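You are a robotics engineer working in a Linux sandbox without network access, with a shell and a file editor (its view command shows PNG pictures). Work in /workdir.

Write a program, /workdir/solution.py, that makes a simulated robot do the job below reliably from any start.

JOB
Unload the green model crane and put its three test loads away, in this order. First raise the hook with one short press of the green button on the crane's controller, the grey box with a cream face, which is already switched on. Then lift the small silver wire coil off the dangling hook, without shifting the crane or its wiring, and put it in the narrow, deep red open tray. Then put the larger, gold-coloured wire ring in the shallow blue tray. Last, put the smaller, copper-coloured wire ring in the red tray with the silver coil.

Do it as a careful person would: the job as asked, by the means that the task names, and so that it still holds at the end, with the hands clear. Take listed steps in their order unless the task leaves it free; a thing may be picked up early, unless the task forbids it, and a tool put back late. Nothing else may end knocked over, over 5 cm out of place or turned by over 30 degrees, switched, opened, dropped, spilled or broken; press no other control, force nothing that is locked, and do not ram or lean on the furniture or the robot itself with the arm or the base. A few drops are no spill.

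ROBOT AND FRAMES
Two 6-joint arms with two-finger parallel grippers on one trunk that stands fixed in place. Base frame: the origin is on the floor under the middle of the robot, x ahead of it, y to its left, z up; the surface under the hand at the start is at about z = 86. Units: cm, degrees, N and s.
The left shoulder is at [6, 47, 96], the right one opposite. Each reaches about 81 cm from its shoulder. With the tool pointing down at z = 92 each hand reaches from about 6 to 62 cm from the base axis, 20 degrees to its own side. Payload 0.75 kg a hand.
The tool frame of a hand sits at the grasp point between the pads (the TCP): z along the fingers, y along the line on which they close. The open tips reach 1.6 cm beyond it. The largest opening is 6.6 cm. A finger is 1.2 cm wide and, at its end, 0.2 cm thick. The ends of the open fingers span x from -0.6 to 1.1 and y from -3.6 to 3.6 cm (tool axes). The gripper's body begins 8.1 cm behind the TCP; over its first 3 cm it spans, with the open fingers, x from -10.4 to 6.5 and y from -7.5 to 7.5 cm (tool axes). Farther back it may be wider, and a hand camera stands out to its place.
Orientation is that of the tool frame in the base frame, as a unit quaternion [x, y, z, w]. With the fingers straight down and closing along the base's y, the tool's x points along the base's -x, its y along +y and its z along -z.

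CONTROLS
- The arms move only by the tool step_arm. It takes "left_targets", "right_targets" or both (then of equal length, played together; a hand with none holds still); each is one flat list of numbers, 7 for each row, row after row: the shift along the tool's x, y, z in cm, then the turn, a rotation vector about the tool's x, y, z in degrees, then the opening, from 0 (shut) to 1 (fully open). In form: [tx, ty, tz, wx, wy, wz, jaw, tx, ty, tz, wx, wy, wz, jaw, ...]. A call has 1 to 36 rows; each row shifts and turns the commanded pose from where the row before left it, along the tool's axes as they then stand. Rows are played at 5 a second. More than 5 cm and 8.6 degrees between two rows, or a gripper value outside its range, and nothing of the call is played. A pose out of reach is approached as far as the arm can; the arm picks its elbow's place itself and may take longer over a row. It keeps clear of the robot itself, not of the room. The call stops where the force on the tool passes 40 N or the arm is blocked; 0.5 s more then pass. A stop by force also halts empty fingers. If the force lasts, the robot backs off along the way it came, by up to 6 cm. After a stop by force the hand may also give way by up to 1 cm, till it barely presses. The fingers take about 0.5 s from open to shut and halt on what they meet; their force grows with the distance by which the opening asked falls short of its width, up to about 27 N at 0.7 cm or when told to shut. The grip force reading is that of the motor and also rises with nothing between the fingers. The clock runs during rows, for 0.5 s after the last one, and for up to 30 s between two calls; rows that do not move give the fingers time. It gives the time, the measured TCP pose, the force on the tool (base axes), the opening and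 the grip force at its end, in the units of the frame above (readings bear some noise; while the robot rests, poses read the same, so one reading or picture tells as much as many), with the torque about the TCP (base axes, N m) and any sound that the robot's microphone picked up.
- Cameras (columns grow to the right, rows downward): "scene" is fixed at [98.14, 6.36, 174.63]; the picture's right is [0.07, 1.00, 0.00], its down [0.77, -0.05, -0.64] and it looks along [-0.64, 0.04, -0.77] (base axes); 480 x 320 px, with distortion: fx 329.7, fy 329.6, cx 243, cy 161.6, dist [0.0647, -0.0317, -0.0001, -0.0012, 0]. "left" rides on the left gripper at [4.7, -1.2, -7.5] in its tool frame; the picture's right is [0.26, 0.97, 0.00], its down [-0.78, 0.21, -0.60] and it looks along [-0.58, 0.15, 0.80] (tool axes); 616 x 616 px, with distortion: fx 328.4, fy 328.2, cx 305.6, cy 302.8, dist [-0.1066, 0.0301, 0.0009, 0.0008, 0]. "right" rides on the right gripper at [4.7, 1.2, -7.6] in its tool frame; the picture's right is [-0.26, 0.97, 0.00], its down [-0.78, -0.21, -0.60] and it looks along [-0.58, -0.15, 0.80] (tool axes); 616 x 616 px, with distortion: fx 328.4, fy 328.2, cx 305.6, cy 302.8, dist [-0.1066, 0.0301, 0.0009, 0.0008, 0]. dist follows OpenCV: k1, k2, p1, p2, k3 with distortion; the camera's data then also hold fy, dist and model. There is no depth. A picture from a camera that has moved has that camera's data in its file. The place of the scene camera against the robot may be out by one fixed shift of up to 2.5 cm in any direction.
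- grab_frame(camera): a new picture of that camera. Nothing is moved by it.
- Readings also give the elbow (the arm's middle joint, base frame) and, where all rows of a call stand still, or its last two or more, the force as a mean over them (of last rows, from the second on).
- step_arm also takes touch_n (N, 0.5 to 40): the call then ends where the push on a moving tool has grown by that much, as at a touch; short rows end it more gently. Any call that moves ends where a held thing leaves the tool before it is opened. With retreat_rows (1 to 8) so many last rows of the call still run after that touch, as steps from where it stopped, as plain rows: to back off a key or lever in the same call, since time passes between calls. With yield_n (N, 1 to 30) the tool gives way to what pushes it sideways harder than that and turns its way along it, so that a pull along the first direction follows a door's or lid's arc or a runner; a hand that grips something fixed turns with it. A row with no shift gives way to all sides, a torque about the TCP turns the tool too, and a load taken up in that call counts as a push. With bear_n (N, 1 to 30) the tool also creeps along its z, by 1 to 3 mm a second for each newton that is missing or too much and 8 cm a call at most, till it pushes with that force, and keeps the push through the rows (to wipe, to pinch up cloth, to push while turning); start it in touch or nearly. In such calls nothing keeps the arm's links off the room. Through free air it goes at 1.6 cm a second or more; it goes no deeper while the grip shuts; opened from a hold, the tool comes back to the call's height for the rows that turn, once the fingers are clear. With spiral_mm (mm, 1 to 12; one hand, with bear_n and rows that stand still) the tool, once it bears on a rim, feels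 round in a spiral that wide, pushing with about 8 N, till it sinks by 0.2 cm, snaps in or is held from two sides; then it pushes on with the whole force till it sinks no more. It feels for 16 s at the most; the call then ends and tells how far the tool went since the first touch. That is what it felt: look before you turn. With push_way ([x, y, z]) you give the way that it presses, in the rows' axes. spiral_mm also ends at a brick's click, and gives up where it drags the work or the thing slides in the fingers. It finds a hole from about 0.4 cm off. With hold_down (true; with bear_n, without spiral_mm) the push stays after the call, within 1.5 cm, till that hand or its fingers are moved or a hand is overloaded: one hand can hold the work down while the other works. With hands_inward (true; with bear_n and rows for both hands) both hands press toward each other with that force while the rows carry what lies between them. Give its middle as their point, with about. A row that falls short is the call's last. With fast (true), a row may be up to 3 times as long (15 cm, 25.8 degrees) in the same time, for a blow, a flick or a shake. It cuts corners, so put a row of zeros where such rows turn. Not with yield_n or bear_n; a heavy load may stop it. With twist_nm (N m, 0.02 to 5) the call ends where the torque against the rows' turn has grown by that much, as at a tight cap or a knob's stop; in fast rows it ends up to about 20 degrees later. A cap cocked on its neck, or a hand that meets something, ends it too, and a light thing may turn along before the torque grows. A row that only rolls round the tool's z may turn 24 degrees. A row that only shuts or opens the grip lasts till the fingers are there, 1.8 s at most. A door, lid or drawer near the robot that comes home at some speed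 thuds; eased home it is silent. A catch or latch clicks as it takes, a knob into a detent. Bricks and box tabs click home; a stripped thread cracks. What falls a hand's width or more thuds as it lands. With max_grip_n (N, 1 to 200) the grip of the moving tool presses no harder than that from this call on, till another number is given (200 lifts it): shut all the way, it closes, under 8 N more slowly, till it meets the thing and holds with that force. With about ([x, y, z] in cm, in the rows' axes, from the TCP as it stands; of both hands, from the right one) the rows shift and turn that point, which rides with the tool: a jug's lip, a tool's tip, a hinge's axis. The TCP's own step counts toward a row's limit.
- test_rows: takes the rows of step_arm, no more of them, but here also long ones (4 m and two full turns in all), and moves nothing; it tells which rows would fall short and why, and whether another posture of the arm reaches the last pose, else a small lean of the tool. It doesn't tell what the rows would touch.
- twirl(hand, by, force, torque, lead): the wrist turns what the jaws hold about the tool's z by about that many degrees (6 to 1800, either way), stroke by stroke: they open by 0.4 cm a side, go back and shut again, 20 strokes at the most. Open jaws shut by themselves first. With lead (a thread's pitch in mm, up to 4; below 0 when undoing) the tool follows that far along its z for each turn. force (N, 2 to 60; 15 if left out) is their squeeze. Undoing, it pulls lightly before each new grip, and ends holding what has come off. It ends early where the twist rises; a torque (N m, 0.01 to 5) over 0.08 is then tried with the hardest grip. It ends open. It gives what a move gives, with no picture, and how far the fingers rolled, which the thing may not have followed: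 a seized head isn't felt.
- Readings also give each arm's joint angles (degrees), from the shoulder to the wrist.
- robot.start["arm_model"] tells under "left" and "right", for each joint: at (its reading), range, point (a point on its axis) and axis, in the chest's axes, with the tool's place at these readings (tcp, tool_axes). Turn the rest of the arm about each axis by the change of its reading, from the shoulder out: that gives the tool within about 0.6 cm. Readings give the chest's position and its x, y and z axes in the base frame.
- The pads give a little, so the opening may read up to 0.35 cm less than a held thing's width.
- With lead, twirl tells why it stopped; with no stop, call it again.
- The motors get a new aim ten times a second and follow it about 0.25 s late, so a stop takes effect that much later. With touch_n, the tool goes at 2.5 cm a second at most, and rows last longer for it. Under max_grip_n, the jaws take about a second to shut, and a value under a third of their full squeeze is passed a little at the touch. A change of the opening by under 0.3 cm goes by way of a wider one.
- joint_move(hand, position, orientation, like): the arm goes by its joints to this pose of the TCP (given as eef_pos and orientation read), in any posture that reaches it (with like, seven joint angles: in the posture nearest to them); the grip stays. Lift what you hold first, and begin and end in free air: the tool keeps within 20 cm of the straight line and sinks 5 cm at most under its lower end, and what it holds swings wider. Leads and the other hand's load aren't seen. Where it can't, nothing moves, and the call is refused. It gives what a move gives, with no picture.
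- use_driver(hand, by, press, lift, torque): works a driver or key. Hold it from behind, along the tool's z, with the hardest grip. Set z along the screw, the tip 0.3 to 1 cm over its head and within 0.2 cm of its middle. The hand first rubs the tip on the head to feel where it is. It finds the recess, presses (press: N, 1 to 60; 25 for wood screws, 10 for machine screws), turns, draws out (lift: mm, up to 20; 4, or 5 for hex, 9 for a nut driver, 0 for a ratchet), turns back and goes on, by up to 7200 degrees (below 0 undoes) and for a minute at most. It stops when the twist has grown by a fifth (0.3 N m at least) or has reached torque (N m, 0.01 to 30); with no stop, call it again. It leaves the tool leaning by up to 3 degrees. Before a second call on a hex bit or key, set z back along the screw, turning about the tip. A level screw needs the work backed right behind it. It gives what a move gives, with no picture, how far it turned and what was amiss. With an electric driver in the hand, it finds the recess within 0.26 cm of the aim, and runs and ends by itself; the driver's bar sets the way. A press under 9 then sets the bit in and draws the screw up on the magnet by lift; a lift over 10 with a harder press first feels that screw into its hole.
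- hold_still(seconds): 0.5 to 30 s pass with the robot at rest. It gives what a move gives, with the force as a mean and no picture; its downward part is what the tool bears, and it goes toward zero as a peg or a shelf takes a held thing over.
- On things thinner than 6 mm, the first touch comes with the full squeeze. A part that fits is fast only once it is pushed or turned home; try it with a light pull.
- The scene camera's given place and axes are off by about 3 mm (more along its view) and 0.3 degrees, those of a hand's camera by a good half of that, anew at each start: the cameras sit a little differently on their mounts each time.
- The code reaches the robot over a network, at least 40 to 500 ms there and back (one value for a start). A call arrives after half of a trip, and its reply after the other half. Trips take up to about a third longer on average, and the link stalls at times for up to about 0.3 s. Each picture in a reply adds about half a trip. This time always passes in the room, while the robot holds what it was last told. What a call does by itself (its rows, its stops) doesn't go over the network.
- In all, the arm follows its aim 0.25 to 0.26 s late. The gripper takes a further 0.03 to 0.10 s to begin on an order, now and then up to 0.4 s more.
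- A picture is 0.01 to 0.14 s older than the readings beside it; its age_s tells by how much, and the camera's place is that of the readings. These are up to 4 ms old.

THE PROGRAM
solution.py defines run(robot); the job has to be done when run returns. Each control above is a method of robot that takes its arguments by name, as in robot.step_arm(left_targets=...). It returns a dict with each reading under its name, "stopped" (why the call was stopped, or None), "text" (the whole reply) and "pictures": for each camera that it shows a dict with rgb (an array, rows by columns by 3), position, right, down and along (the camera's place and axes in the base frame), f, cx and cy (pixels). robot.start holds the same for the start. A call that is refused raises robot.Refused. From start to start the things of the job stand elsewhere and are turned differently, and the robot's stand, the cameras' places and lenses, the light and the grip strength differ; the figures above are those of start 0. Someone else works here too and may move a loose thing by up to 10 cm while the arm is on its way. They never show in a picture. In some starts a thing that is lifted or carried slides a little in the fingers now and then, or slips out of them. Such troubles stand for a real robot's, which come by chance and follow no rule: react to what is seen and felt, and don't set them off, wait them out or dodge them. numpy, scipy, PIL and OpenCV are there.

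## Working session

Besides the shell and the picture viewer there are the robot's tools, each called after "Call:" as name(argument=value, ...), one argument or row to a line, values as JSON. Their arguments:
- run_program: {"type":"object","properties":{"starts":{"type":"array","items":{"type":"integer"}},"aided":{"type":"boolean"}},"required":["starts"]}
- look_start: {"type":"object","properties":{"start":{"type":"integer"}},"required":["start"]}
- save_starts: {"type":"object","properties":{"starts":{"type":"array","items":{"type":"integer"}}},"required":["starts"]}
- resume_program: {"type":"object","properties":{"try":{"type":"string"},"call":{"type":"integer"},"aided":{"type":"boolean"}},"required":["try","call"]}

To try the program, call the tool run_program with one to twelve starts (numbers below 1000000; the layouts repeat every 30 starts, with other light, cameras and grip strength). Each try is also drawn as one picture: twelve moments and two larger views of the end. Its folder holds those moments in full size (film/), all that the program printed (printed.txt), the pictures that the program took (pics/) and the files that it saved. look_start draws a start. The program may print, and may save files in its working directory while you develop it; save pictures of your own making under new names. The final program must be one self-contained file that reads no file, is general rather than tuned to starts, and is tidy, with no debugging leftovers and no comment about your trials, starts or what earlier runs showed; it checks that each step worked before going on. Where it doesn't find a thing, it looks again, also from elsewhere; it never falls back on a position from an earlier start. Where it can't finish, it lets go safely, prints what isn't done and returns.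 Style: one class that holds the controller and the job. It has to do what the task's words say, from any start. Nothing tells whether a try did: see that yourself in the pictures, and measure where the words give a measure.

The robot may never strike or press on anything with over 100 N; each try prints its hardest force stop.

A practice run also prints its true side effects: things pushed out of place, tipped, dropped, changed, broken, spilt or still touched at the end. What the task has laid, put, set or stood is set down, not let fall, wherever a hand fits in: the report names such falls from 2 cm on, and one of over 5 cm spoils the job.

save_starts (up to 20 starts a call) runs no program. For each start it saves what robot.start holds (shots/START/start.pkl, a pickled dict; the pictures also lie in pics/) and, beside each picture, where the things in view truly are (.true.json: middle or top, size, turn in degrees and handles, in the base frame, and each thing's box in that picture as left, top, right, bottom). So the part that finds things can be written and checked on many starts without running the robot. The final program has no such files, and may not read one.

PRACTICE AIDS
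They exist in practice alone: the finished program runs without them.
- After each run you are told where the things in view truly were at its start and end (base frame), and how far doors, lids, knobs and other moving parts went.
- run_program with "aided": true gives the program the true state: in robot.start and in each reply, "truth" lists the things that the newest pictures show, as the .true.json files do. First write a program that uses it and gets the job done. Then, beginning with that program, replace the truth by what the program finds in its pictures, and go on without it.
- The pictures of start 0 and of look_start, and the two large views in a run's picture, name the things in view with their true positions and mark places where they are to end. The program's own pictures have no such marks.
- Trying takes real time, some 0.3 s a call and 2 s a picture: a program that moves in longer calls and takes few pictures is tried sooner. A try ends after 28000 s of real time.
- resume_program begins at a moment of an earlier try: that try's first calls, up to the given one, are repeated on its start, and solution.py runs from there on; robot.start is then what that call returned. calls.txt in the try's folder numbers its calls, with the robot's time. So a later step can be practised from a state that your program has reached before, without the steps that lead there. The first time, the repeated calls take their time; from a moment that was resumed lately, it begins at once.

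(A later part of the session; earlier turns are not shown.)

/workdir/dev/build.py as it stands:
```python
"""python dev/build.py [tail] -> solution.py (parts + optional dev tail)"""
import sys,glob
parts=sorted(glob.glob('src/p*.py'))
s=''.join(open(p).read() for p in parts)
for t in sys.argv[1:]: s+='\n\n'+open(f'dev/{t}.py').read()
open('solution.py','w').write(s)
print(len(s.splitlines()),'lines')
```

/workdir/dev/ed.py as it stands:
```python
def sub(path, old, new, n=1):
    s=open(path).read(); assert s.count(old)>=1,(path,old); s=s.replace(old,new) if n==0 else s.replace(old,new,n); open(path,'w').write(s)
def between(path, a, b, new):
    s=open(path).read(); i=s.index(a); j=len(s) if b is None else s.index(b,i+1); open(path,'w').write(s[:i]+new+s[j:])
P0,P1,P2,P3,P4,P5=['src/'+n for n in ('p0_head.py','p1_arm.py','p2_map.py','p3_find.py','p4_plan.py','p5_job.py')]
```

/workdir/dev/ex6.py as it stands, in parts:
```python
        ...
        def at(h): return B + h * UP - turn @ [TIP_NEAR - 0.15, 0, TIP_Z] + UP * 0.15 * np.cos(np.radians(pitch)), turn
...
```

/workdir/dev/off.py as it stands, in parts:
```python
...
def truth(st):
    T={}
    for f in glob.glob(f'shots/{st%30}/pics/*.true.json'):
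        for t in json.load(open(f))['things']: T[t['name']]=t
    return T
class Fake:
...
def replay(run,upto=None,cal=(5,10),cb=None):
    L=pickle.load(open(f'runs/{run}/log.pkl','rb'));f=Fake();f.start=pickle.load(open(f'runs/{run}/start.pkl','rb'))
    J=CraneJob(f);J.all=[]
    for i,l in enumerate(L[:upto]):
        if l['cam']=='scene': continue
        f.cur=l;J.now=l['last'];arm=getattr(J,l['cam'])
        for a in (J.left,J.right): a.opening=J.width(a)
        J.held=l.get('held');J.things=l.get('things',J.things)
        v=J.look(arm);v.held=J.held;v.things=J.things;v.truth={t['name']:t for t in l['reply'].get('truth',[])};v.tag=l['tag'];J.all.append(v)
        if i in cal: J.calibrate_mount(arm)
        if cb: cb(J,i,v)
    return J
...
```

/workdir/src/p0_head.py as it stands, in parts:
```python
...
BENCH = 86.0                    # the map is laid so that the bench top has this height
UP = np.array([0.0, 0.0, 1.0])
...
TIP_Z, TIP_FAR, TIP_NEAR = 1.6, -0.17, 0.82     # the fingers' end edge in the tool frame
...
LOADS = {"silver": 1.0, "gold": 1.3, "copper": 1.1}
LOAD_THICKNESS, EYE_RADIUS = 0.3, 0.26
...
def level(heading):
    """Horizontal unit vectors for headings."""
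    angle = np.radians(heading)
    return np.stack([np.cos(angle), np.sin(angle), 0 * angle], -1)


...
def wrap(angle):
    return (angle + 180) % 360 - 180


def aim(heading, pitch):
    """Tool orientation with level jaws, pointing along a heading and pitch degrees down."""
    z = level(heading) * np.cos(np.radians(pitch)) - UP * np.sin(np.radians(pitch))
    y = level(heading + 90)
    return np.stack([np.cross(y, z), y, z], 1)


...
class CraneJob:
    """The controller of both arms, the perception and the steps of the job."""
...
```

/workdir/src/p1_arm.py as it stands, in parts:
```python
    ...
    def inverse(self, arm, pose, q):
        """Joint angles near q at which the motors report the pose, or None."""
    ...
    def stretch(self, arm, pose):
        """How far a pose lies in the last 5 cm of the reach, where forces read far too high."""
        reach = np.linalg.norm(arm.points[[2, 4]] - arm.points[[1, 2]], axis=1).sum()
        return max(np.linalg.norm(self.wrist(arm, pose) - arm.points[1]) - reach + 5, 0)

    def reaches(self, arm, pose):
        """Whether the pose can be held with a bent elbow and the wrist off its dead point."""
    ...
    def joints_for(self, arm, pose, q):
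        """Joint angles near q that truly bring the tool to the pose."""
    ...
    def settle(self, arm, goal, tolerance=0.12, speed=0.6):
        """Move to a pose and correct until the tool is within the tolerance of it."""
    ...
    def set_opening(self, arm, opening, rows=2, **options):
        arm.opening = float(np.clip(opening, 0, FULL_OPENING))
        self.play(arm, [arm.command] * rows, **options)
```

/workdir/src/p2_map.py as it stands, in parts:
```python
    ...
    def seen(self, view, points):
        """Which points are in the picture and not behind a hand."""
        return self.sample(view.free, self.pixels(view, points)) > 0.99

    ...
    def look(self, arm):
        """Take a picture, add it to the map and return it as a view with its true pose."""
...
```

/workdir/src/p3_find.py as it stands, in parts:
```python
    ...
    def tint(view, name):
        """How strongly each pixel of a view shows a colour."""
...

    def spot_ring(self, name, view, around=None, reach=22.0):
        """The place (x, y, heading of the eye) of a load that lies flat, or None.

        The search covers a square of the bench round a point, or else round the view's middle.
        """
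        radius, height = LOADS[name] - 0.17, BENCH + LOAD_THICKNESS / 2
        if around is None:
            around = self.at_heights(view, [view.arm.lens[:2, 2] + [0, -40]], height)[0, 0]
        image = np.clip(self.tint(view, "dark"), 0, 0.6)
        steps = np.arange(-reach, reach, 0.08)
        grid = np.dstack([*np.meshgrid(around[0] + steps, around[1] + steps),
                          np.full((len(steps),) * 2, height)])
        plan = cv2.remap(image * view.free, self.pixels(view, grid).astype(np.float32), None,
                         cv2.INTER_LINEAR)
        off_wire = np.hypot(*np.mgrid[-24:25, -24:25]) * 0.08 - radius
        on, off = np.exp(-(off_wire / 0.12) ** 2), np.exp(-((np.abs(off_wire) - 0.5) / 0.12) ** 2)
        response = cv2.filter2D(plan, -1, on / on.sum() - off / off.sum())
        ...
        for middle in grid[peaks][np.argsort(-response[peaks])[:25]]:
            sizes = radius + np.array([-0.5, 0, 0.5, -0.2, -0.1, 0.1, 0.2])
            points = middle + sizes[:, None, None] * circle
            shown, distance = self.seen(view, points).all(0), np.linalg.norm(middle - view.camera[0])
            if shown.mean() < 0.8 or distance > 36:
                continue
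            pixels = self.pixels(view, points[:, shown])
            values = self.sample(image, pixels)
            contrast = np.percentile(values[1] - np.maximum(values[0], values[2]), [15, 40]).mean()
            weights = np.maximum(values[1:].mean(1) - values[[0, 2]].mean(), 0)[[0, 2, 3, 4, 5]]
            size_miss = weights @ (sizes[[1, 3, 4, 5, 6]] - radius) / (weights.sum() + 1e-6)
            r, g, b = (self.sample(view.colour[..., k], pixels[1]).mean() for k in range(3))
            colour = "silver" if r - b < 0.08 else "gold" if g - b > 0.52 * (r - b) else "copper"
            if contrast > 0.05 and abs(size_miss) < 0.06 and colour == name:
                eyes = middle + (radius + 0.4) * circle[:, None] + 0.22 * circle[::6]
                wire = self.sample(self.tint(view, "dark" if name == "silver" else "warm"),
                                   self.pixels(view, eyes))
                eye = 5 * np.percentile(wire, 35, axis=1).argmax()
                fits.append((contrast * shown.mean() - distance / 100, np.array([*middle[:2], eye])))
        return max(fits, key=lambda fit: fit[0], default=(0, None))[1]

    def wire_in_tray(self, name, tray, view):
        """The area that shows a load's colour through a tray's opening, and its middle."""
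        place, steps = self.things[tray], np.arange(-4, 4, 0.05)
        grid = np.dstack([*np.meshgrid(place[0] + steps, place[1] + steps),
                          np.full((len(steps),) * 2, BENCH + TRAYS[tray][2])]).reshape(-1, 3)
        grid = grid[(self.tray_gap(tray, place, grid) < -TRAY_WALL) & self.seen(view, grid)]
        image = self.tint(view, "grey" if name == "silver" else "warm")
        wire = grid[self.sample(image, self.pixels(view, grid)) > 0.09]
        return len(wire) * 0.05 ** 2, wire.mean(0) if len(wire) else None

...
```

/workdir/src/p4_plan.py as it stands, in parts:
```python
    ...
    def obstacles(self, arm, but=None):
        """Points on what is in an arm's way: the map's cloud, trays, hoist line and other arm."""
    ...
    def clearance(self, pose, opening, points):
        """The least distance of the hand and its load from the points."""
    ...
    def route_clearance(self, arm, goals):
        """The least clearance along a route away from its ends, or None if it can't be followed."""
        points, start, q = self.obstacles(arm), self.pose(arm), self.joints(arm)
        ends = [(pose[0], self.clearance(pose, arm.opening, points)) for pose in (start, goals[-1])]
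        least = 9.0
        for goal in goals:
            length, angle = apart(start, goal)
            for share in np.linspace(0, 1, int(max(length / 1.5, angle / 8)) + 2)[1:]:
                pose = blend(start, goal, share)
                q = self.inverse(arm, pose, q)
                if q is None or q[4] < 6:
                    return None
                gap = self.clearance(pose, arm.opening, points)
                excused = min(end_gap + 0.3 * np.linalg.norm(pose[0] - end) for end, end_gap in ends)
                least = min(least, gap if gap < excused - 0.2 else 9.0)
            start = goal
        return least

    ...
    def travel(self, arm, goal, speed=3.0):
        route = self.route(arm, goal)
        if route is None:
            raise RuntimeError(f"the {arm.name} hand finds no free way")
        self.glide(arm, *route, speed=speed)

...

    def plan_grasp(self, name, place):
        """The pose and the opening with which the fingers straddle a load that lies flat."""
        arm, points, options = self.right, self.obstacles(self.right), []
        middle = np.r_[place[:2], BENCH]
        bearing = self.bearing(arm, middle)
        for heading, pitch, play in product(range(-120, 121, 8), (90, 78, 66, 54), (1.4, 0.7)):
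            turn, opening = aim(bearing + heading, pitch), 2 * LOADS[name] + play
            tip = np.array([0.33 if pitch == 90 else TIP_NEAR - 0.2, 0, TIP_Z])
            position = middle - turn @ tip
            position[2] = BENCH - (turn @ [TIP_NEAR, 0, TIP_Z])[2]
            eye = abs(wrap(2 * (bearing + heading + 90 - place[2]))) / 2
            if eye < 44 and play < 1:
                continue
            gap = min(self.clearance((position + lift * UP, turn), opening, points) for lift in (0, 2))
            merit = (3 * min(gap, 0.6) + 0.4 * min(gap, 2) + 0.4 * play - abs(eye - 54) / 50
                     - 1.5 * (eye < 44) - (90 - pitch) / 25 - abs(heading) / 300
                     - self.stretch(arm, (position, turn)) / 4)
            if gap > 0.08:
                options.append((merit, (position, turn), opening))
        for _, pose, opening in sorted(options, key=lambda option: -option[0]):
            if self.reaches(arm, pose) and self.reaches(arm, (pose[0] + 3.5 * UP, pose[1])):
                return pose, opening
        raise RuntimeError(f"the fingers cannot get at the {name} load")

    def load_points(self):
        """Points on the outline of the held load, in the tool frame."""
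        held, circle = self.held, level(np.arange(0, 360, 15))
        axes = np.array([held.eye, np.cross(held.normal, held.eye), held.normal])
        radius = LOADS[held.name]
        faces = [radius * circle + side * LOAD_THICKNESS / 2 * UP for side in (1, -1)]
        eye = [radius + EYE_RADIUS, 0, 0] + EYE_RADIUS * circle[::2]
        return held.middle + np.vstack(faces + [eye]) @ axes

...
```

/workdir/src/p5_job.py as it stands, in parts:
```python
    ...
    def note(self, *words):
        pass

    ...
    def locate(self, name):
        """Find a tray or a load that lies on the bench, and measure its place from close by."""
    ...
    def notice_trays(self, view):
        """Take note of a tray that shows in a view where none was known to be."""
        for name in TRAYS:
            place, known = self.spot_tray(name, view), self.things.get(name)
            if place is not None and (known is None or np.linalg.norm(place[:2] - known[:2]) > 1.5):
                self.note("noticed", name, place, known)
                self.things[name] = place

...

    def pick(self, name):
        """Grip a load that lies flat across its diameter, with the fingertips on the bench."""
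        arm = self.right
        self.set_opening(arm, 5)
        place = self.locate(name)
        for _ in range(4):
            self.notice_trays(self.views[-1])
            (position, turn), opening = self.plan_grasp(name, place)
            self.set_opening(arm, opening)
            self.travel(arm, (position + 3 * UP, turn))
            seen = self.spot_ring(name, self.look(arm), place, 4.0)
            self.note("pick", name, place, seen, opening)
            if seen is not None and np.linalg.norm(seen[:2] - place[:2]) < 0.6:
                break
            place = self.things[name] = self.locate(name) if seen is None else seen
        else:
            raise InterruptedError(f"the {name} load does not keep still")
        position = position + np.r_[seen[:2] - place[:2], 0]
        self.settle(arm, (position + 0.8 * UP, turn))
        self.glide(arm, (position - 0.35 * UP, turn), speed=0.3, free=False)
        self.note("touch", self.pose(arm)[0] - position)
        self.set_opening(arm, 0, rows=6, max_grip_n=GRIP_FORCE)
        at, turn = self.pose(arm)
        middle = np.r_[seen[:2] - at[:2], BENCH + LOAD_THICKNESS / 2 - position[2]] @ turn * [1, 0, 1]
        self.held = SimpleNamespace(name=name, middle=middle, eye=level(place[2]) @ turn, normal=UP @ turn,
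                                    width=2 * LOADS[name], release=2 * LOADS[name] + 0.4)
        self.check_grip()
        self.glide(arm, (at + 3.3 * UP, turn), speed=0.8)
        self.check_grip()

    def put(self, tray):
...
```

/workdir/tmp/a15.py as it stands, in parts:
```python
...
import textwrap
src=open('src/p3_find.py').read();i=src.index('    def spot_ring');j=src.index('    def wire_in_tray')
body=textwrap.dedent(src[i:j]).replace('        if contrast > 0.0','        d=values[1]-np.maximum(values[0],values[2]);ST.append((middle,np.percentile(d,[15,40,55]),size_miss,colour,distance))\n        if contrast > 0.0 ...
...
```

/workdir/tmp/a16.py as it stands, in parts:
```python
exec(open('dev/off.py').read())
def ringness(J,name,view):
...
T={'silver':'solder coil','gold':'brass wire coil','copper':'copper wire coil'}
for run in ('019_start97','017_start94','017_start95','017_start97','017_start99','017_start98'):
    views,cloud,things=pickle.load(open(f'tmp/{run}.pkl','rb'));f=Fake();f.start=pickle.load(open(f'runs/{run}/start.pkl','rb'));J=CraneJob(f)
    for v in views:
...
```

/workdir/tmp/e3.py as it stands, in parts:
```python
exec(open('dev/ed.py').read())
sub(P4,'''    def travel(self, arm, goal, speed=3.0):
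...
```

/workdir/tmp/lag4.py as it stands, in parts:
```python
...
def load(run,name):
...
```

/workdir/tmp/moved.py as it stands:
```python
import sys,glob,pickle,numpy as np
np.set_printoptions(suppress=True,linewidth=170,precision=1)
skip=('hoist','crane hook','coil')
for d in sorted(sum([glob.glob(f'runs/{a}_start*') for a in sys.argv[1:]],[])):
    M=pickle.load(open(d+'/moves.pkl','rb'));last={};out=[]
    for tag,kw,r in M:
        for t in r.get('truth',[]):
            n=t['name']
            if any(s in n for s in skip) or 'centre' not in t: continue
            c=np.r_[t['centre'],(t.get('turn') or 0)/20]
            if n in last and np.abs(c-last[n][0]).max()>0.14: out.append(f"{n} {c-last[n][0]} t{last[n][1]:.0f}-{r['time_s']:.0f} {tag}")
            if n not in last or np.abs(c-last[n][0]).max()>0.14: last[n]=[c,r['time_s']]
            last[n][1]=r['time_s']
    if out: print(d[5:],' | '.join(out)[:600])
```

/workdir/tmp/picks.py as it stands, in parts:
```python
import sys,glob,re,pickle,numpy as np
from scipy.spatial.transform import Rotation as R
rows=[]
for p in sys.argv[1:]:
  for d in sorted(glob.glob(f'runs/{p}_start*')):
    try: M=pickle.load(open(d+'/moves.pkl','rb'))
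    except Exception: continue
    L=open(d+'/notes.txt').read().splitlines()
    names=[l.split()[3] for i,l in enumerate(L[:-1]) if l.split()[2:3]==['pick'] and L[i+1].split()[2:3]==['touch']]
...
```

```bash
cd /workdir; cat > tmp/e4.py <<'EOF'
exec(open('dev/ed.py').read())
sub(P3,'''contrast = np.percentile(values[1] - np.maximum(values[0], values[2]), [15, 40]).mean()''','''contrast = np.percentile(values[1] - np.maximum(values[0], values[2]), [15, 40])''')
sub(P3,'if contrast > 0.05 and','if contrast[1] > 0.07 and')
sub(P3,'fits.append((contrast * shown.mean() - distance / 100,','fits.append((contrast.mean() * shown.mean() - distance / 100,')
between(P4,'    def plan_grasp','    def load_points','''    def plan_grasp(self, name, place):
        """The pose and the opening with which the fingers straddle a load that lies flat.

        The fingers keep off the load's eye, or else close squarely on it. An upright hand
        grips best: a tilted one reaches the wire only with a corner of each fingertip.
        """
        arm, points, options = self.right, self.obstacles(self.right), []
        bearing = self.bearing(arm, np.r_[place[:2], BENCH])
        for heading, (pitch, inset), play in product(
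                range(-120, 121, 8), ((90, 0.49), (78, 0.32), (66, 0.12), (54, 0.03)), (1.4, 0.7)):
            eye = abs(wrap(2 * (bearing + heading + 90 - place[2]))) / 2
            if 8 < eye < 44:
                continue
            extra = EYE_RADIUS * (eye <= 8)
            turn, opening = aim(bearing + heading, pitch), 2 * (LOADS[name] + extra) + play
            position = np.r_[place[:2], BENCH] + extra * level(place[2]) - turn @ [TIP_NEAR - inset, 0, TIP_Z]
            position[2] = BENCH - (turn @ [TIP_NEAR, 0, TIP_Z])[2]
            gap = min(self.clearance((position + lift * UP, turn), opening, points) for lift in (0, 2))
            merit = (3 * min(gap, 0.6) + 0.4 * min(gap, 2) + 0.4 * play - abs(eye - 54) / 40
                     - (90 - pitch) / 16 - abs(heading) / 300 - self.stretch(arm, (position, turn)) / 4)
            if gap > 0.03:
                options.append((merit, (position, turn), opening))
        for _, pose, opening in sorted(options, key=lambda option: -option[0]):
            if self.reaches(arm, pose) and self.reaches(arm, (pose[0] + 3.5 * UP, pose[1])):
                return pose, opening
        raise RuntimeError(f"the fingers cannot get at the {name} load")

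''')
sub(P4,'''                q = self.inverse(arm, pose, q)
                if q is None or q[4] < 6:
                    return None
''','''                try:
                    q = self.joints_for(arm, pose, q)
                except RuntimeError:
                    return None
                if q[4] < 6:
                    return None
''')
sub(P5,'''        middle = np.r_[seen[:2] - at[:2], BENCH + LOAD_THICKNESS / 2 - position[2]] @ turn * [1, 0, 1]
        self.held = SimpleNamespace(name=name, middle=middle, eye=level(place[2]) @ turn, normal=UP @ turn,
                                    width=2 * LOADS[name], release=2 * LOADS[name] + 0.4)
''','''        middle = np.r_[seen[:2] - at[:2], BENCH + LOAD_THICKNESS / 2 - position[2]] @ turn
        eye = level(place[2]) @ turn
        extra = np.clip((self.width(arm) + 0.15) / 2 - LOADS[name], 0, EYE_RADIUS)
        middle[1], width = -extra * np.sign(eye[1]), 2 * (LOADS[name] + extra)
        self.held = SimpleNamespace(name=name, middle=middle, eye=eye, normal=UP @ turn,
                                    width=width, release=width + 0.4)
''')
EOF
python tmp/e4.py; python dev/build.py rec ex8 mover
```

```text
1487 lines
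```

Call:
run_program(
  starts=[93,110,111,112,113],
  aided=true,
)

```text
start 93: the program ran to its end; ended at 774 s after 332 calls; force stops 0; side effects: none; picture: runs/020_start93/film.png
truly, at the start (base frame, cm): hook up button middle [49.2, 10.0, 90.3], slid to -0.0 (shut 0.0, open 0.3); solder coil middle [57.3, -10.5, 91.7], turned -118.0 degrees; small red tray middle [40.5, -2.0, 87.0], turned -164.0 degrees; brass wire coil middle [37.7, -27.0, 86.2], turned -90.0 degrees; blue load tray middle [43.8, -11.9, 86.4], turned -142.0 degrees; copper wire coil middle [42.7, -17.0, 86.2], turned -90.0 degrees; crane controller plug middle [50.3, 64.0, 90.3], turned -90.0 degrees; blue shop towel middle [32.3, 56.3, 86.1]; crane controller cord middle [46.7, 45.1, 87.0]; crane boom middle [62.0, -15.4, 95.2], turned to -0.0 degrees (shut 0.0, open 360.0); connector box middle [55.2, -10.9, 88.0], turned -85.0 degrees; steel rule middle [57.3, -21.7, 86.0], turned -77.0 degrees; soldering iron rest middle [62.1, 49.0, 88.3], turned -90.0 degrees; model crane middle [61.4, -17.0, 89.8], turned -90.0 degrees; solder reel middle [68.0, 61.0, 87.4], turned -90.0 degrees; soldering iron middle [62.7, 49.0, 89.7], turned 180.0 degrees
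truly, at the end (base frame, cm): hook up button middle [49.2, 10.0, 90.3], slid to -0.0 (shut 0.0, open 0.3); solder coil middle [40.7, -1.9, 86.6], turned -101.0 degrees; small red tray middle [40.5, -1.9, 87.0], turned -164.0 degrees; brass wire coil middle [43.6, -12.1, 86.6], turned -19.0 degrees; blue load tray middle [43.8, -11.9, 86.4], turned -142.0 degrees; copper wire coil middle [42.7, -17.0, 86.2], turned -90.0 degrees; crane controller cord middle [46.7, 45.1, 87.0]; blue shop towel middle [32.3, 56.3, 86.1]; hoist line middle [57.4, -10.5, 97.6], slid to -1.31 (shut -4.4, open 6.9); crane hook middle [57.3, -10.4, 95.0], turned to 5.4 degrees (shut -100.0, open 100.0); connector box middle [55.2, -10.9, 88.0], turned -85.0 degrees; swing left button middle [49.2, 17.4, 90.3], slid to -0.0 (shut 0.0, open 0.3); steel rule middle [57.3, -21.7, 86.0], turned -77.0 degrees; practice circuit board middle [56.8, 32.0, 86.5], turned -90.0 degrees; crane boom middle [62.0, -15.4, 95.2], turned to 0.0 degrees (shut 0.0, open 360.0); swing right button middle [49.2, 14.4, 90.3], slid to -0.0 (shut 0.0, open 0.3)
truly, parts that move: hook up button slides from 0 (shut) to 3 (open) mm: -0 at the start, -0 to -0 on the way, -0 at the end; crane boom turns from 0 (shut) to 360 (open) degrees: -0 at the start, -0 to -0 on the way, 0 at the end; swing left button slides from 0 (shut) to 3 (open) mm: -0 at the start, -0 to -0 on the way, -0 at the end; swing right button slides from 0 (shut) to 3 (open) mm: -0 at the start, -0 to -0 on the way, -0 at the end; crane power switch turns from -12 (shut) to 12 (open) degrees: 12 at the start, 12 to 12 on the way, 12 at the end; hoist line slides from -44 (shut) to 69 (open) mm: 0 at the start, -13.1 to 0 on the way, -13.1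 at the end; crane hook turns from -100 (shut) to 100 (open) degrees: -0 at the start, -0.8 to 5.4 on the way, 5.4 at the end; hook down button slides from 0 (shut) to 3 (open) mm: -0 at the start, -0 to -0 on the way, -0 at the end
Looking again: the copper load does not keep still
Looking again: the copper load does not keep still
Looking again: the copper load does not keep still
Looking again: the copper load does not keep still
Looking again: the copper load does not keep still
Looking again: the copper load does not keep still
Looking again: the copper load does not keep still
Looking again: the copper load does not keep still
Stopping: too many attempts failed. Not done: put the copper load in the red tray

start 110: the program ran to its end; ended at 258 s after 127 calls; force stops 0; side effects: none; picture: runs/020_start110/film.png
truly, at the start (base frame, cm): hook up button middle [49.2, 15.0, 90.3], slid to -0.0 (shut 0.0, open 0.3); solder coil middle [57.3, -5.5, 91.7], turned -118.0 degrees; small red tray middle [32.9, 8.4, 87.0], turned -3.0 degrees; brass wire coil middle [37.7, -22.0, 86.2], turned -90.0 degrees; blue load tray middle [27.9, -12.0, 86.4], turned 139.0 degrees; copper wire coil middle [42.7, -12.0, 86.2], turned -90.0 degrees; crane controller plug middle [50.3, 69.0, 90.3], turned -90.0 degrees; blue shop towel middle [32.3, 61.3, 86.1]; crane controller cord middle [46.7, 50.1, 87.0]; steel rule middle [57.3, -16.7, 86.0], turned -77.0 degrees; crane boom middle [62.0, -10.4, 95.2], turned to -0.0 degrees (shut 0.0, open 360.0); connector box middle [55.2, -5.9, 88.0], turned -85.0 degrees; model crane middle [61.4, -12.0, 89.8], turned -90.0 degrees; big flat screwdriver middle [63.0, -29.8, 87.5], turned 63.0 degrees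; slewing gear middle [61.2, -10.0, 88.1], turned to -0.0 degrees (shut 0.0, open 360.0); driver board middle [57.2, -3.1, 87.0], turned -90.0 degrees
truly, at the end (base frame, cm): hook up button middle [49.2, 15.0, 90.3], slid to -0.0 (shut 0.0, open 0.3); solder coil middle [33.2, 8.0, 86.6], turned -127.0 degrees; small red tray middle [32.9, 8.4, 87.0], turned -3.0 degrees; brass wire coil middle [27.7, -11.9, 86.6], turned -82.0 degrees; blue load tray middle [27.9, -12.0, 86.4], turned 139.0 degrees; crane controller cord middle [46.7, 50.1, 87.0]; swing left button middle [49.2, 22.4, 90.3], slid to -0.0 (shut 0.0, open 0.3); swing right button middle [49.2, 19.4, 90.3], slid to -0.0 (shut 0.0, open 0.3); hoist line middle [57.3, -5.5, 99.6], slid to -0.45 (shut -1.5, open 2.4); hoist line middle [57.3, -5.5, 98.6], slid to -0.9 (shut -3.0, open 4.6); hoist line middle [57.3, -5.5, 97.7], slid to -1.35 (shut -4.4, open 6.9); crane power switch middle [52.9, 22.1, 90.3], turned to 12.0 degrees (shut -12.0, open 12.0); steel rule middle [57.3, -16.7, 86.0], turned -77.0 degrees; crane hook middle [57.3, -5.5, 95.1], turned to -1.8 degrees (shut -100.0, open 100.0); practice circuit board middle [56.8, 37.0, 86.5], turned -90.0 degrees; connector box middle [55.2, -5.9, 88.0], turned -85.0 degrees
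truly, parts that move: hook up button slides from 0 (shut) to 3 (open) mm: -0 at the start, -0 to -0 on the way, -0 at the end; crane boom turns from 0 (shut) to 360 (open) degrees: -0 at the start, -0 to -0 on the way, 0 at the end; slewing gear turns from 0 (shut) to 360 (open) degrees: -0 at the start, -0 to -0 on the way, 0 at the end; swing left button slides from 0 (shut) to 3 (open) mm: -0 at the start, -0 to -0 on the way, -0 at the end; swing right button slides from 0 (shut) to 3 (open) mm: -0 at the start, -0 to -0 on the way, -0 at the end; crane power switch turns from -12 (shut) to 12 (open) degrees: 12 at the start, 12 to 12 on the way, 12 at the end; hook down button slides from 0 (shut) to 3 (open) mm: -0 at the start, -0 to -0 on the way, -0 at the end; speed dial turns from -60 (shut) to 60 (open) degrees: -0 at the start, -0 to -0 on the way, -0 at the end

start 111: the program ran to its end; ended at 371 s after 161 calls; force stops 0; side effects: none; picture: runs/020_start111/film.png
truly, at the start (base frame, cm): hook up button middle [54.2, 15.0, 90.3], slid to -0.0 (shut 0.0, open 0.3); solder coil middle [62.3, -5.5, 91.7], turned -118.0 degrees; small red tray middle [48.3, -4.8, 87.0], turned 127.0 degrees; brass wire coil middle [42.7, -22.0, 86.2], turned -90.0 degrees; blue load tray middle [32.7, -5.4, 86.4], turned 15.0 degrees; copper wire coil middle [47.7, -12.0, 86.2], turned -90.0 degrees; blue shop towel middle [37.3, 61.3, 86.1]; crane controller plug middle [55.3, 69.0, 90.3], turned -90.0 degrees; crane controller cord middle [51.7, 50.1, 87.0]; soldering iron rest middle [67.1, 54.0, 88.3], turned -90.0 degrees; soldering iron middle [67.6, 54.0, 89.7], turned 180.0 degrees; solder reel middle [73.0, 66.0, 87.4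], turned -90.0 degrees; connector box middle [60.2, -5.9, 88.0], turned -85.0 degrees; crane boom middle [67.0, -10.4, 95.2], turned to -0.0 degrees (shut 0.0, open 360.0); steel rule middle [62.3, -16.7, 86.0], turned -77.0 degrees; control cable middle [56.7, 2.3, 86.3]
truly, at the end (base frame, cm): hook up button middle [54.2, 15.0, 90.3], slid to -0.0 (shut 0.0, open 0.3); solder coil middle [48.5, -4.7, 86.6], turned -126.0 degrees; small red tray middle [48.4, -4.7, 87.0], turned 127.0 degrees; brass wire coil middle [32.5, -5.5, 86.6], turned -49.0 degrees; blue load tray middle [32.7, -5.4, 86.4], turned 15.0 degrees; blue shop towel middle [37.3, 61.3, 86.1]; crane controller cord middle [51.7, 50.1, 87.0]; swing left button middle [54.2, 22.4, 90.3], slid to -0.0 (shut 0.0, open 0.3); swing right button middle [54.2, 19.4, 90.3], slid to -0.0 (shut 0.0, open 0.3); crane power switch middle [57.9, 22.1, 90.3], turned to 12.0 degrees (shut -12.0, open 12.0); steel rule middle [62.3, -16.7, 86.0], turned -77.0 degrees; practice circuit board middle [61.8, 37.0, 86.5], turned -90.0 degrees; hoist line middle [62.3, -5.5, 97.7], slid to -1.35 (shut -4.4, open 6.9); crane controller middle [55.8, 17.2, 88.0], turned -90.0 degrees; crane hook middle [62.4, -5.5, 95.1], turned to -7.3 degrees (shut -100.0, open 100.0); connector box middle [60.2, -5.9, 88.0], turned -85.0 degrees
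truly, parts that move: hook up button slides from 0 (shut) to 3 (open) mm: -0 at the start, -0 to -0 on the way, -0 at the end; crane boom turns from 0 (shut) to 360 (open) degrees: -0 at the start, -0 to -0 on the way, 0 at the end; swing left button slides from 0 (shut) to 3 (open) mm: -0 at the start, -0 to -0 on the way, -0 at the end; swing right button slides from 0 (shut) to 3 (open) mm: -0 at the start, -0 to -0 on the way, -0 at the end; crane power switch turns from -12 (shut) to 12 (open) degrees: 12 at the start, 12 to 12 on the way, 12 at the end; hook down button slides from 0 (shut) to 3 (open) mm: -0 at the start, -0 to -0 on the way, -0 at the end; speed dial turns from -60 (shut) to 60 (open) degrees: -0 at the start, -0 to -0 on the way, -0 at the end; hoist line slides from -44 (shut) to 69 (open) mm: 0 at the start, -13.5 to 0 on the way, -13.5 at the end

start 112: the program ran to its end; ended at 298 s after 145 calls; force stops 0; side effects: none; picture: runs/020_start112/film.png
truly, at the start (base frame, cm): hook up button middle [54.2, 15.0, 90.3], slid to -0.0 (shut 0.0, open 0.3); solder coil middle [62.3, -5.5, 91.7], turned -118.0 degrees; small red tray middle [32.4, -1.5, 87.0], turned 159.0 degrees; brass wire coil middle [42.7, -22.0, 86.2], turned -90.0 degrees; blue load tray middle [31.4, -19.3, 86.4], turned -77.0 degrees; copper wire coil middle [47.7, -12.0, 86.2], turned -90.0 degrees; blue shop towel middle [37.3, 61.3, 86.1]; crane controller plug middle [55.3, 69.0, 90.3], turned -90.0 degrees; crane controller cord middle [51.7, 50.1, 87.0]; hoist line middle [62.3, -5.5, 96.3], slid to 0.0 (shut -4.4, open 6.9); crane hook middle [62.3, -5.5, 93.7], turned to -0.0 degrees (shut -100.0, open 100.0); connector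 box middle [60.2, -5.9, 88.0], turned -85.0 degrees; steel rule middle [62.3, -16.7, 86.0], turned -77.0 degrees; control cable middle [56.7, 2.3, 86.3]; crane boom middle [67.0, -10.4, 95.2], turned to -0.0 degrees (shut 0.0, open 360.0); soldering iron rest middle [67.1, 54.0, 88.3], turned -90.0 degrees
truly, at the end (base frame, cm): hook up button middle [54.2, 15.0, 90.3], slid to -0.0 (shut 0.0, open 0.3); solder coil middle [32.3, -1.8, 86.6], turned -154.0 degrees; small red tray middle [32.4, -1.5, 87.0], turned 159.0 degrees; brass wire coil middle [31.3, -19.6, 86.6], turned -19.0 degrees; blue load tray middle [31.4, -19.3, 86.4], turned -77.0 degrees; copper wire coil middle [32.4, -1.9, 86.9], turned 19.0 degrees; crane controller cord middle [51.7, 50.1, 87.0]; blue shop towel middle [37.3, 61.3, 86.1]; swing left button middle [54.2, 22.4, 90.3], slid to -0.0 (shut 0.0, open 0.3); swing right button middle [54.2, 19.4, 90.3], slid to -0.0 (shut 0.0, open 0.3); crane power switch middle [57.9, 22.1, 90.3], turned to 12.0 degrees (shut -12.0, open 12.0); practice circuit board middle [61.8, 37.0, 86.5], turned -90.0 degrees; crane controller middle [55.8, 17.2, 88.0], turned -90.0 degrees; steel rule middle [62.3, -16.7, 86.0], turned -77.0 degrees; hoist line middle [62.4, -5.5, 97.6], slid to -1.28 (shut -4.4, open 6.9); crane hook middle [62.4, -5.5, 95.0], turned to 4.3 degrees (shut -100.0, open 100.0)
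truly, parts that move: hook up button slides from 0 (shut) to 3 (open) mm: -0 at the start, -0 to -0 on the way, -0 at the end; hoist line slides from -44 (shut) to 69 (open) mm: 0 at the start, -12.8 to 0 on the way, -12.8 at the end; crane hook turns from -100 (shut) to 100 (open) degrees: -0 at the start, -0 to 4.3 on the way, 4.3 at the end; crane boom turns from 0 (shut) to 360 (open) degrees: -0 at the start, -0 to -0 on the way, -0 at the end; swing left button slides from 0 (shut) to 3 (open) mm: -0 at the start, -0 to -0 on the way, -0 at the end; swing right button slides from 0 (shut) to 3 (open) mm: -0 at the start, -0 to -0 on the way, -0 at the end; crane power switch turns from -12 (shut) to 12 (open) degrees: 12 at the start, 12 to 12 on the way, 12 at the end; hook down button slides from 0 (shut) to 3 (open) mm: -0 at the start, -0 to -0 on the way, -0 at the end

start 113: the program ran to its end; ended at 274 s after 129 calls; force stops 0; side effects: none; picture: runs/020_start113/film.png
truly, at the start (base frame, cm): hook up button middle [49.2, 15.0, 90.3], slid to -0.0 (shut 0.0, open 0.3); solder coil middle [57.3, -5.5, 91.7], turned -118.0 degrees; small red tray middle [32.0, -2.9, 87.0], turned -1.0 degrees; brass wire coil middle [37.7, -22.0, 86.2], turned -90.0 degrees; blue load tray middle [44.2, -6.4, 86.4], turned -31.0 degrees; copper wire coil middle [42.7, -12.0, 86.2], turned -90.0 degrees; crane controller plug middle [50.3, 69.0, 90.3], turned -90.0 degrees; blue shop towel middle [32.3, 61.3, 86.1]; crane controller cord middle [46.7, 50.1, 87.0]; hoist line middle [57.3, -5.5, 96.3], slid to 0.0 (shut -4.4, open 6.9); crane hook middle [57.3, -5.5, 93.7], turned to -0.0 degrees (shut -100.0, open 100.0); connector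 box middle [55.2, -5.9, 88.0], turned -85.0 degrees; steel rule middle [57.3, -16.7, 86.0], turned -77.0 degrees; crane boom middle [62.0, -10.4, 95.2], turned to -0.0 degrees (shut 0.0, open 360.0); model crane middle [61.4, -12.0, 89.8], turned -90.0 degrees; soldering iron rest middle [62.1, 54.0, 88.3], turned -90.0 degrees
truly, at the end (base frame, cm): hook up button middle [49.2, 15.0, 90.3], slid to -0.0 (shut 0.0, open 0.3); solder coil middle [32.0, -3.3, 86.6], turned -137.0 degrees; small red tray middle [32.0, -2.9, 87.0], turned -1.0 degrees; brass wire coil middle [43.9, -6.4, 86.6], turned -82.0 degrees; blue load tray middle [44.2, -6.4, 86.4], turned -31.0 degrees; copper wire coil middle [31.9, -2.6, 86.8], turned -123.0 degrees; crane controller cord middle [46.7, 50.1, 87.0]; swing left button middle [49.2, 22.4, 90.3], slid to -0.0 (shut 0.0, open 0.3); blue shop towel middle [32.3, 61.3, 86.1]; swing right button middle [49.2, 19.4, 90.3], slid to -0.0 (shut 0.0, open 0.3); crane power switch middle [52.9, 22.1, 90.3], turned to 12.0 degrees (shut -12.0, open 12.0); hoist line middle [57.4, -5.5, 99.6], slid to -0.44 (shut -1.5, open 2.4); hoist line middle [57.4, -5.5, 98.6], slid to -0.88 (shut -3.0, open 4.6); steel rule middle [57.3, -16.7, 86.0], turned -77.0 degrees; hoist line middle [57.4, -5.5, 97.6], slid to -1.33 (shut -4.4, open 6.9); crane hook middle [57.4, -5.5, 95.0], turned to 3.9 degrees (shut -100.0, open 100.0)
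truly, parts that move: hook up button slides from 0 (shut) to 3 (open) mm: -0 at the start, -0 to -0 on the way, -0 at the end; hoist line slides from -44 (shut) to 69 (open) mm: 0 at the start, -13.3 to 0 on the way, -13.3 at the end; crane hook turns from -100 (shut) to 100 (open) degrees: -0 at the start, -0 to 3.9 on the way, 3.9 at the end; crane boom turns from 0 (shut) to 360 (open) degrees: -0 at the start, -0 to -0 on the way, 0 at the end; swing left button slides from 0 (shut) to 3 (open) mm: -0 at the start, -0 to -0 on the way, -0 at the end; swing right button slides from 0 (shut) to 3 (open) mm: -0 at the start, -0 to -0 on the way, -0 at the end; crane power switch turns from -12 (shut) to 12 (open) degrees: 12 at the start, 12 to 12 on the way, 12 at the end; hook down button slides from 0 (shut) to 3 (open) mm: -0 at the start, -0 to -0 on the way, -0 at the end
```

```bash
cd /workdir; python tmp/sum.py 020; python tmp/picks.py 020; python tmp/moved.py 020
```

```text
020_start93 rise [ 0. -0. 1.3] | pinch [ 0.02 -0. 1.49] | unhook left [ 0.02 0.06 -0.01] | m0.09 | 147 23 tray [ 48.62  -1.72 132.01] None | m0.25 | in0.99 -1.39 | m0.81 | 236 36 tray [ 34.32 -14.69 157.41] None | m0.83 | in2.27 -2.45 | 285 44 pick copper [ 42.99 -16.84 180.  ] None 4.12 | 298 46 pick copper [ 42.99 -16.78 180.  ] None 4.12 | 309 48 pick copper [ 42.96 -16.84 180.  ] None 4.12 | 321 50 pick copper [ 42.98 -16.82 180.  ] None 4.12 | 326 51 PRINT Looking again: the copper load does not keep still | in0.0 None | 349 54 pick copper [ 42.96 -16.86 180.  ] None 4.12 | 361 56 pick copper [ 42.95 -16.81 180.  ] None 4.12 | 373 58 pick copper [ 43.04 -16.87 180.  ] None 4.12 | 385 60 pick copper [ 43.01 -16.88 180.  ] None 4.12 | 390 61 PRINT Looking again: the copper load does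 not keep still | in0.0 None | 412 64 pick copper [ 42.93 -16.83 180.  ] None 4.12 | 424 66 pick copper [ 43.03 -16.81 180.  ] None 4.12 | 436 68 pick copper [ 43.04 -16.83 180.  ] None 4.12 | 448 70 pick copper [ 43.02 -16.85 180.  ] None 4.12 | 452 71 PRINT Looking again: the copper load does not keep still | in0.0 None | 475 74 pick copper [ 43.01 -16.82 180.  ] None 4.12 | 487 76 pick copper [ 43.03 -16.87 180.  ] None 4.12 | 499 78 pick copper [ 43.03 -16.82 180.  ] None 4.12 | 511 80 pick copper [ 43.02 -16.82 180.  ] None 4.12 | 516 81 PRINT Looking again: the copper load does not keep still | in0.0 None | 536 84 pick copper [ 42.96 -16.87 180.  ] None 4.12 | 548 86 pick copper [ 42.98 -16.84 180.  ] None 4.12 | 559 88 pick copper [ 43.03 -16.86 180.  ] None 4.12 | 571 90 pick copper [ 43.05 -16.88 180.  ] None 4.12 | 576 91 PRINT Looking again: the copper load does not keep still | in0.0 None | 598 94 pick copper [ 43.02 -16.87 180.  ] None 4.12 | 610 96 pick copper [ 42.97 -16.8  180.  ] None 4.12 | 622 98 pick copper [ 43.02 -16.86 180.  ] None 4.12 | 634 100 pick copper [ 42.96 -16.8  180.  ] None 4.12 | 639 101 PRINT Looking again: the copper load does not keep still | in0.0 None | 660 104 pick copper [ 43.01 -16.87 180.  ] None 4.12 | 673 106 pick copper [ 42.94 -16.83 180.  ] None 4.12 | 685 108 pick copper [ 42.97 -16.85 180.  ] None 4.12 | 697 110 pick copper [ 42.95 -16.86 180.  ] None 4.12 | 702 111 PRINT Looking again: the copper load does not keep still | in0.0 None | 724 114 pick copper [ 42.91 -16.89 180.  ] None 4.12 | 736 116 pick copper [ 43.01 -16.85 180.  ] None 4.12 | 748 118 pick copper [ 43.03 -16.86 180.  ] None 4.12 | 760 120 pick copper [ 43.01 -16.88 180.  ] None 4.12 | 765 121 PRINT Looking again: the copper load does not keep still | 768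 121 PRINT Stopping: too many attempts failed. Not done: put the copper load in the red tray
020_start110 rise [ 0. -0.01 1.34] | pinch [0.03 0. 1.51] | unhook left [-0.01 -0.03 0.02] | m0.25 | 126 23 tray [26.9   3.85 73.38] None | m0.25 | in1.4 -1.32 | touch [ 0.05  0.   -0.25] | m0.85 | 190 32 tray [ 23.95  -9.65 138.81] None | m0.84 | in2.05 -2.38 | m0.26 | in1.78 -1.36
020_start111 rise [ 0.02 -0.02 1.35] | pinch [-0.2 0. 1.4] | unhook left [-0.03 -0.08 0.07] | m0.1 | 136 23 tray [52.65  2.96 37.9 ] None | m0.14 | release at [0.01 0.04 0.23] | in1.55 -1.51 | m0.85 | 246 39 tray [29.13 -7.93 40.1 ] None | m0.81 | in2.08 -2.45 | m0.3 | in2.11 -1.6
020_start112 rise [ 0.02 -0.02 1.28] | pinch [0.06 0. 1.6 ] | unhook left [0. 0.01 0.06] | m0.29 | 128 23 tray [32.27  4.52 56.04] None | m0.27 | in1.58 -1.42 | m0.84 | 195 33 tray [ 39.9  -17.57  63.29] None | m0.85 | in2.03 -2.33 | m0.27 | in2.0 -1.61
020_start113 rise [ 0.01 -0.01 1.31] | pinch [0.02 0. 1.49] | unhook left [-0.02 -0.06 0.02] | m0.25 | 131 23 tray [ 38.95  -3.6  231.07] None | m0.25 | in2.02 -1.19 | m0.82 | in2.33 -2.46 | m0.25 | in1.91 -1.6
gold 5 widths [2.45, 2.45, 2.45, 2.47, 2.47]
  pitches [86, 87, 86, 88, 88]
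copper 4 widths [2.05, 2.07, 2.07, 2.09]
  pitches [87, 85, 87, 86]
silver 0 widths []
  pitches []
020_start111 small red tray [0.2 0.1 0.  0. ] t202-204 tray
020_start93 AA cell [ 0.4 -2.6  0.   0. ] t212-212 PRINT | AA cell [-0.4  2.6  0.   0. ] t212-216 located | AA cell [ 0.4 -2.6  0.   0. ] t216-216 located
```

```bash
cd /workdir; python - <<'EOF'
import pickle,cv2,numpy as np
L=pickle.load(open('runs/020_start93/log.pkl','rb'))
ims=[L[k]['reply']['pictures']['right']['rgb'][:,:,::-1] for k in (42,43)]
cv2.imwrite('tmp/v.png',np.hstack(ims))
EOF
```

```text
(no output)
```

View /workdir/tmp/v.png

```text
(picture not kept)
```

```bash
cd /workdir; cat > tmp/a17.py <<'EOF'
exec(open('dev/off.py').read())
from multiprocessing import Pool
def job(a):
    run,n=a
    J=replay(run,n);pickle.dump((J.all,J.cloud,J.things),open(f'tmp/{run}.pkl','wb'))
with Pool(2) as p: p.map(job,[('020_start93',48),('020_start111',None)])
EOF
python tmp/a17.py
cat > tmp/a18.py <<'EOF'
exec(open('dev/off.py').read())
import textwrap
src=open('src/p3_find.py').read();i=src.index('    def spot_ring');j=src.index('    def wire_in_tray')
base=textwrap.dedent(src[i:j]).replace('        if contrast[1] > 0.0','        ST.append((middle,contrast,size_miss,colour,distance))\n        if contrast[1] > 0.0')
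T={'gold':'brass wire coil','copper':'copper wire coil'}
data=[]
for run in ('020_start93','020_start111','017_start94','017_start98'):
    views=pickle.load(open(f'tmp/{run}.pkl','rb'))[0];f=Fake();f.start=pickle.load(open(f'runs/{run}/start.pkl','rb'));data.append((run,views,CraneJob(f)))
for lab,expr in (('dark','np.clip(self.tint(view, "dark"), 0, 0.6)'),('both','np.clip(self.tint(view, "dark"), 0, 0.6) + np.clip(self.tint(view, "warm"), 0, 0.6)')):
    ST=[];exec(base.replace('np.clip(self.tint(view, "dark"), 0, 0.6)',expr));CraneJob.spot_ring=spot_ring
    tr,fa=[],[]
    for run,views,J in data:
        for v in views:
            if v.arm.name!='right': continue
            for name in T:
                t=v.truth.get(T[name]);ST.clear();J.spot_ring(name,v)
                for m,c,sm,col,dist in ST:
                    true=t is not None and np.linalg.norm(m[:2]-t['centre'][:2])<1.2
                    if true and t['centre'][2]<86.4 and dist<20: tr.append((round(c[1],2),round(sm,2),col==name,run[9:],v.number,name))
                    elif not true and col==name and abs(sm)<0.06 and c[1]>0.04: fa.append((round(c[1],2),round(sm,2),run[9:],v.number,name,round(dist),*m[:2].round(0)))
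    F=lambda L:[tuple(x if isinstance(x,str) else float(x) for x in r) for r in L]
    print(lab,len(tr),'true low',F(sorted(tr)[:6]),'\n  sm',min(x[1] for x in tr),max(x[1] for x in tr),'\n  false',len(fa),F(sorted(fa)[::-1][:6]))
EOF
python tmp/a18.py
```

```text
dark 15 true low [(0.0, -0.06, 1.0, '93', 43.0, 'copper'), (0.01, -0.06, 1.0, '93', 45.0, 'copper'), (0.01, -0.06, 1.0, '93', 47.0, 'copper'), (0.13, -0.02, 1.0, '93', 44.0, 'copper'), (0.14, -0.02, 1.0, '93', 46.0, 'copper'), (0.23, -0.02, 1.0, '111', 52.0, 'copper')] 
  sm -0.06 -0.01 
  false 3 [(0.07, -0.02, '94', 24.0, 'copper', 21.0, 72.0, -12.0), (0.06, -0.02, '93', 26.0, 'copper', 28.0, 58.0, 11.0), (0.05, 0.0, '93', 46.0, 'copper', 28.0, 63.0, -7.0)]
both 15 true low [(0.14, -0.02, 1.0, '93', 45.0, 'copper'), (0.15, -0.04, 1.0, '93', 47.0, 'copper'), (0.18, -0.03, 1.0, '93', 43.0, 'copper'), (0.28, -0.02, 1.0, '93', 44.0, 'copper'), (0.28, -0.01, 1.0, '93', 46.0, 'copper'), (0.44, -0.02, 1.0, '111', 52.0, 'copper')] 
  sm -0.04 -0.01 
  false 3 [(0.07, -0.02, '93', 26.0, 'copper', 28.0, 58.0, 11.0), (0.05, -0.02, '94', 24.0, 'copper', 21.0, 72.0, -12.0), (0.04, 0.0, '93', 46.0, 'copper', 28.0, 63.0, -7.0)]
```

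```bash
cd /workdir; cat > tmp/e5.py <<'EOF'
exec(open('dev/ed.py').read())
sub(P3,'image = np.clip(self.tint(view, "dark"), 0, 0.6)','image = np.clip([self.tint(view, "dark"), self.tint(view, "warm")], 0, 0.6).sum(0)')
sub(P3,'if contrast[1] > 0.07 and','if contrast[1] > 0.08 and')
between(P5,'    def pick(self, name):','        position = position + np.r_[seen[:2] - place[:2], 0]\n        self.settle(arm, (position + 0.8','''    def confirm(self, name, seen, attempt):
        """Whether a thing lies where the hand was aimed; if not, its place is brought up to date.

        Where the hand's own shadow or load hides it, two like sightings from farther off will do.
        """
        aimed = self.things[name]
        if seen is None:
            if attempt and self.steady:
                return True
            self.steady = np.linalg.norm(self.locate(name)[:2] - aimed[:2]) < 0.4
            return False
        self.things[name], self.steady = seen, False
        return np.linalg.norm(seen[:2] - aimed[:2]) < 0.6 and (name in LOADS or abs(seen[2] - aimed[2]) < 4)

    def pick(self, name):
        """Grip a load that lies flat across its diameter, with the fingertips on the bench."""
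        arm = self.right
        self.set_opening(arm, 5)
        self.locate(name)
        for attempt in range(4):
            self.notice_trays(self.views[-1])
            place = self.things[name]
            (position, turn), opening = self.plan_grasp(name, place)
            self.set_opening(arm, opening)
            self.travel(arm, (position + 3 * UP, turn))
            seen = self.spot_ring(name, self.look(arm), place, 4.0)
            self.note("pick", name, place, seen, opening)
            if self.confirm(name, seen, attempt):
                break
        else:
            raise InterruptedError(f"the {name} load does not keep still")
        seen = self.things[name]
''')
EOF
echo skip
```

```text
skip
```

```bash
cd /workdir; grep -h " pick " runs/01[3-9]_start*/notes.txt runs/020_start1*/notes.txt | python -c "
import sys,re,collections
c=collections.Counter()
for l in sys.stdin:
    m=re.findall(r'\[([^\]]*)\]',l)
    if len(m)==2: c[(l.split()[3],float(m[0].split()[2]),float(m[1].split()[2]))]+=1
    else: c['none']+=1
print(sorted(c.items(),key=str))"; grep -h " tray .*None" runs/01[3-9]_start*/notes.txt | grep -v "in tray" | wc -l
```

```text
[(('copper', 175.0, 175.0), 1), (('copper', 175.0, 180.0), 1), (('copper', 180.0, 180.0), 40), (('copper', 50.0, 55.0), 1), (('gold', 10.0, 10.0), 1), (('gold', 180.0, 175.0), 1), (('gold', 180.0, 180.0), 39), (('gold', 185.0, 180.0), 1), (('silver', 10.0, 10.0), 1), (('silver', 150.0, 175.0), 1), (('silver', 155.0, 155.0), 2), (('silver', 155.0, 175.0), 2), (('silver', 350.0, 120.0), 1), (('silver', 80.0, 90.0), 1), (('silver', 85.0, 95.0), 1)]
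4
```

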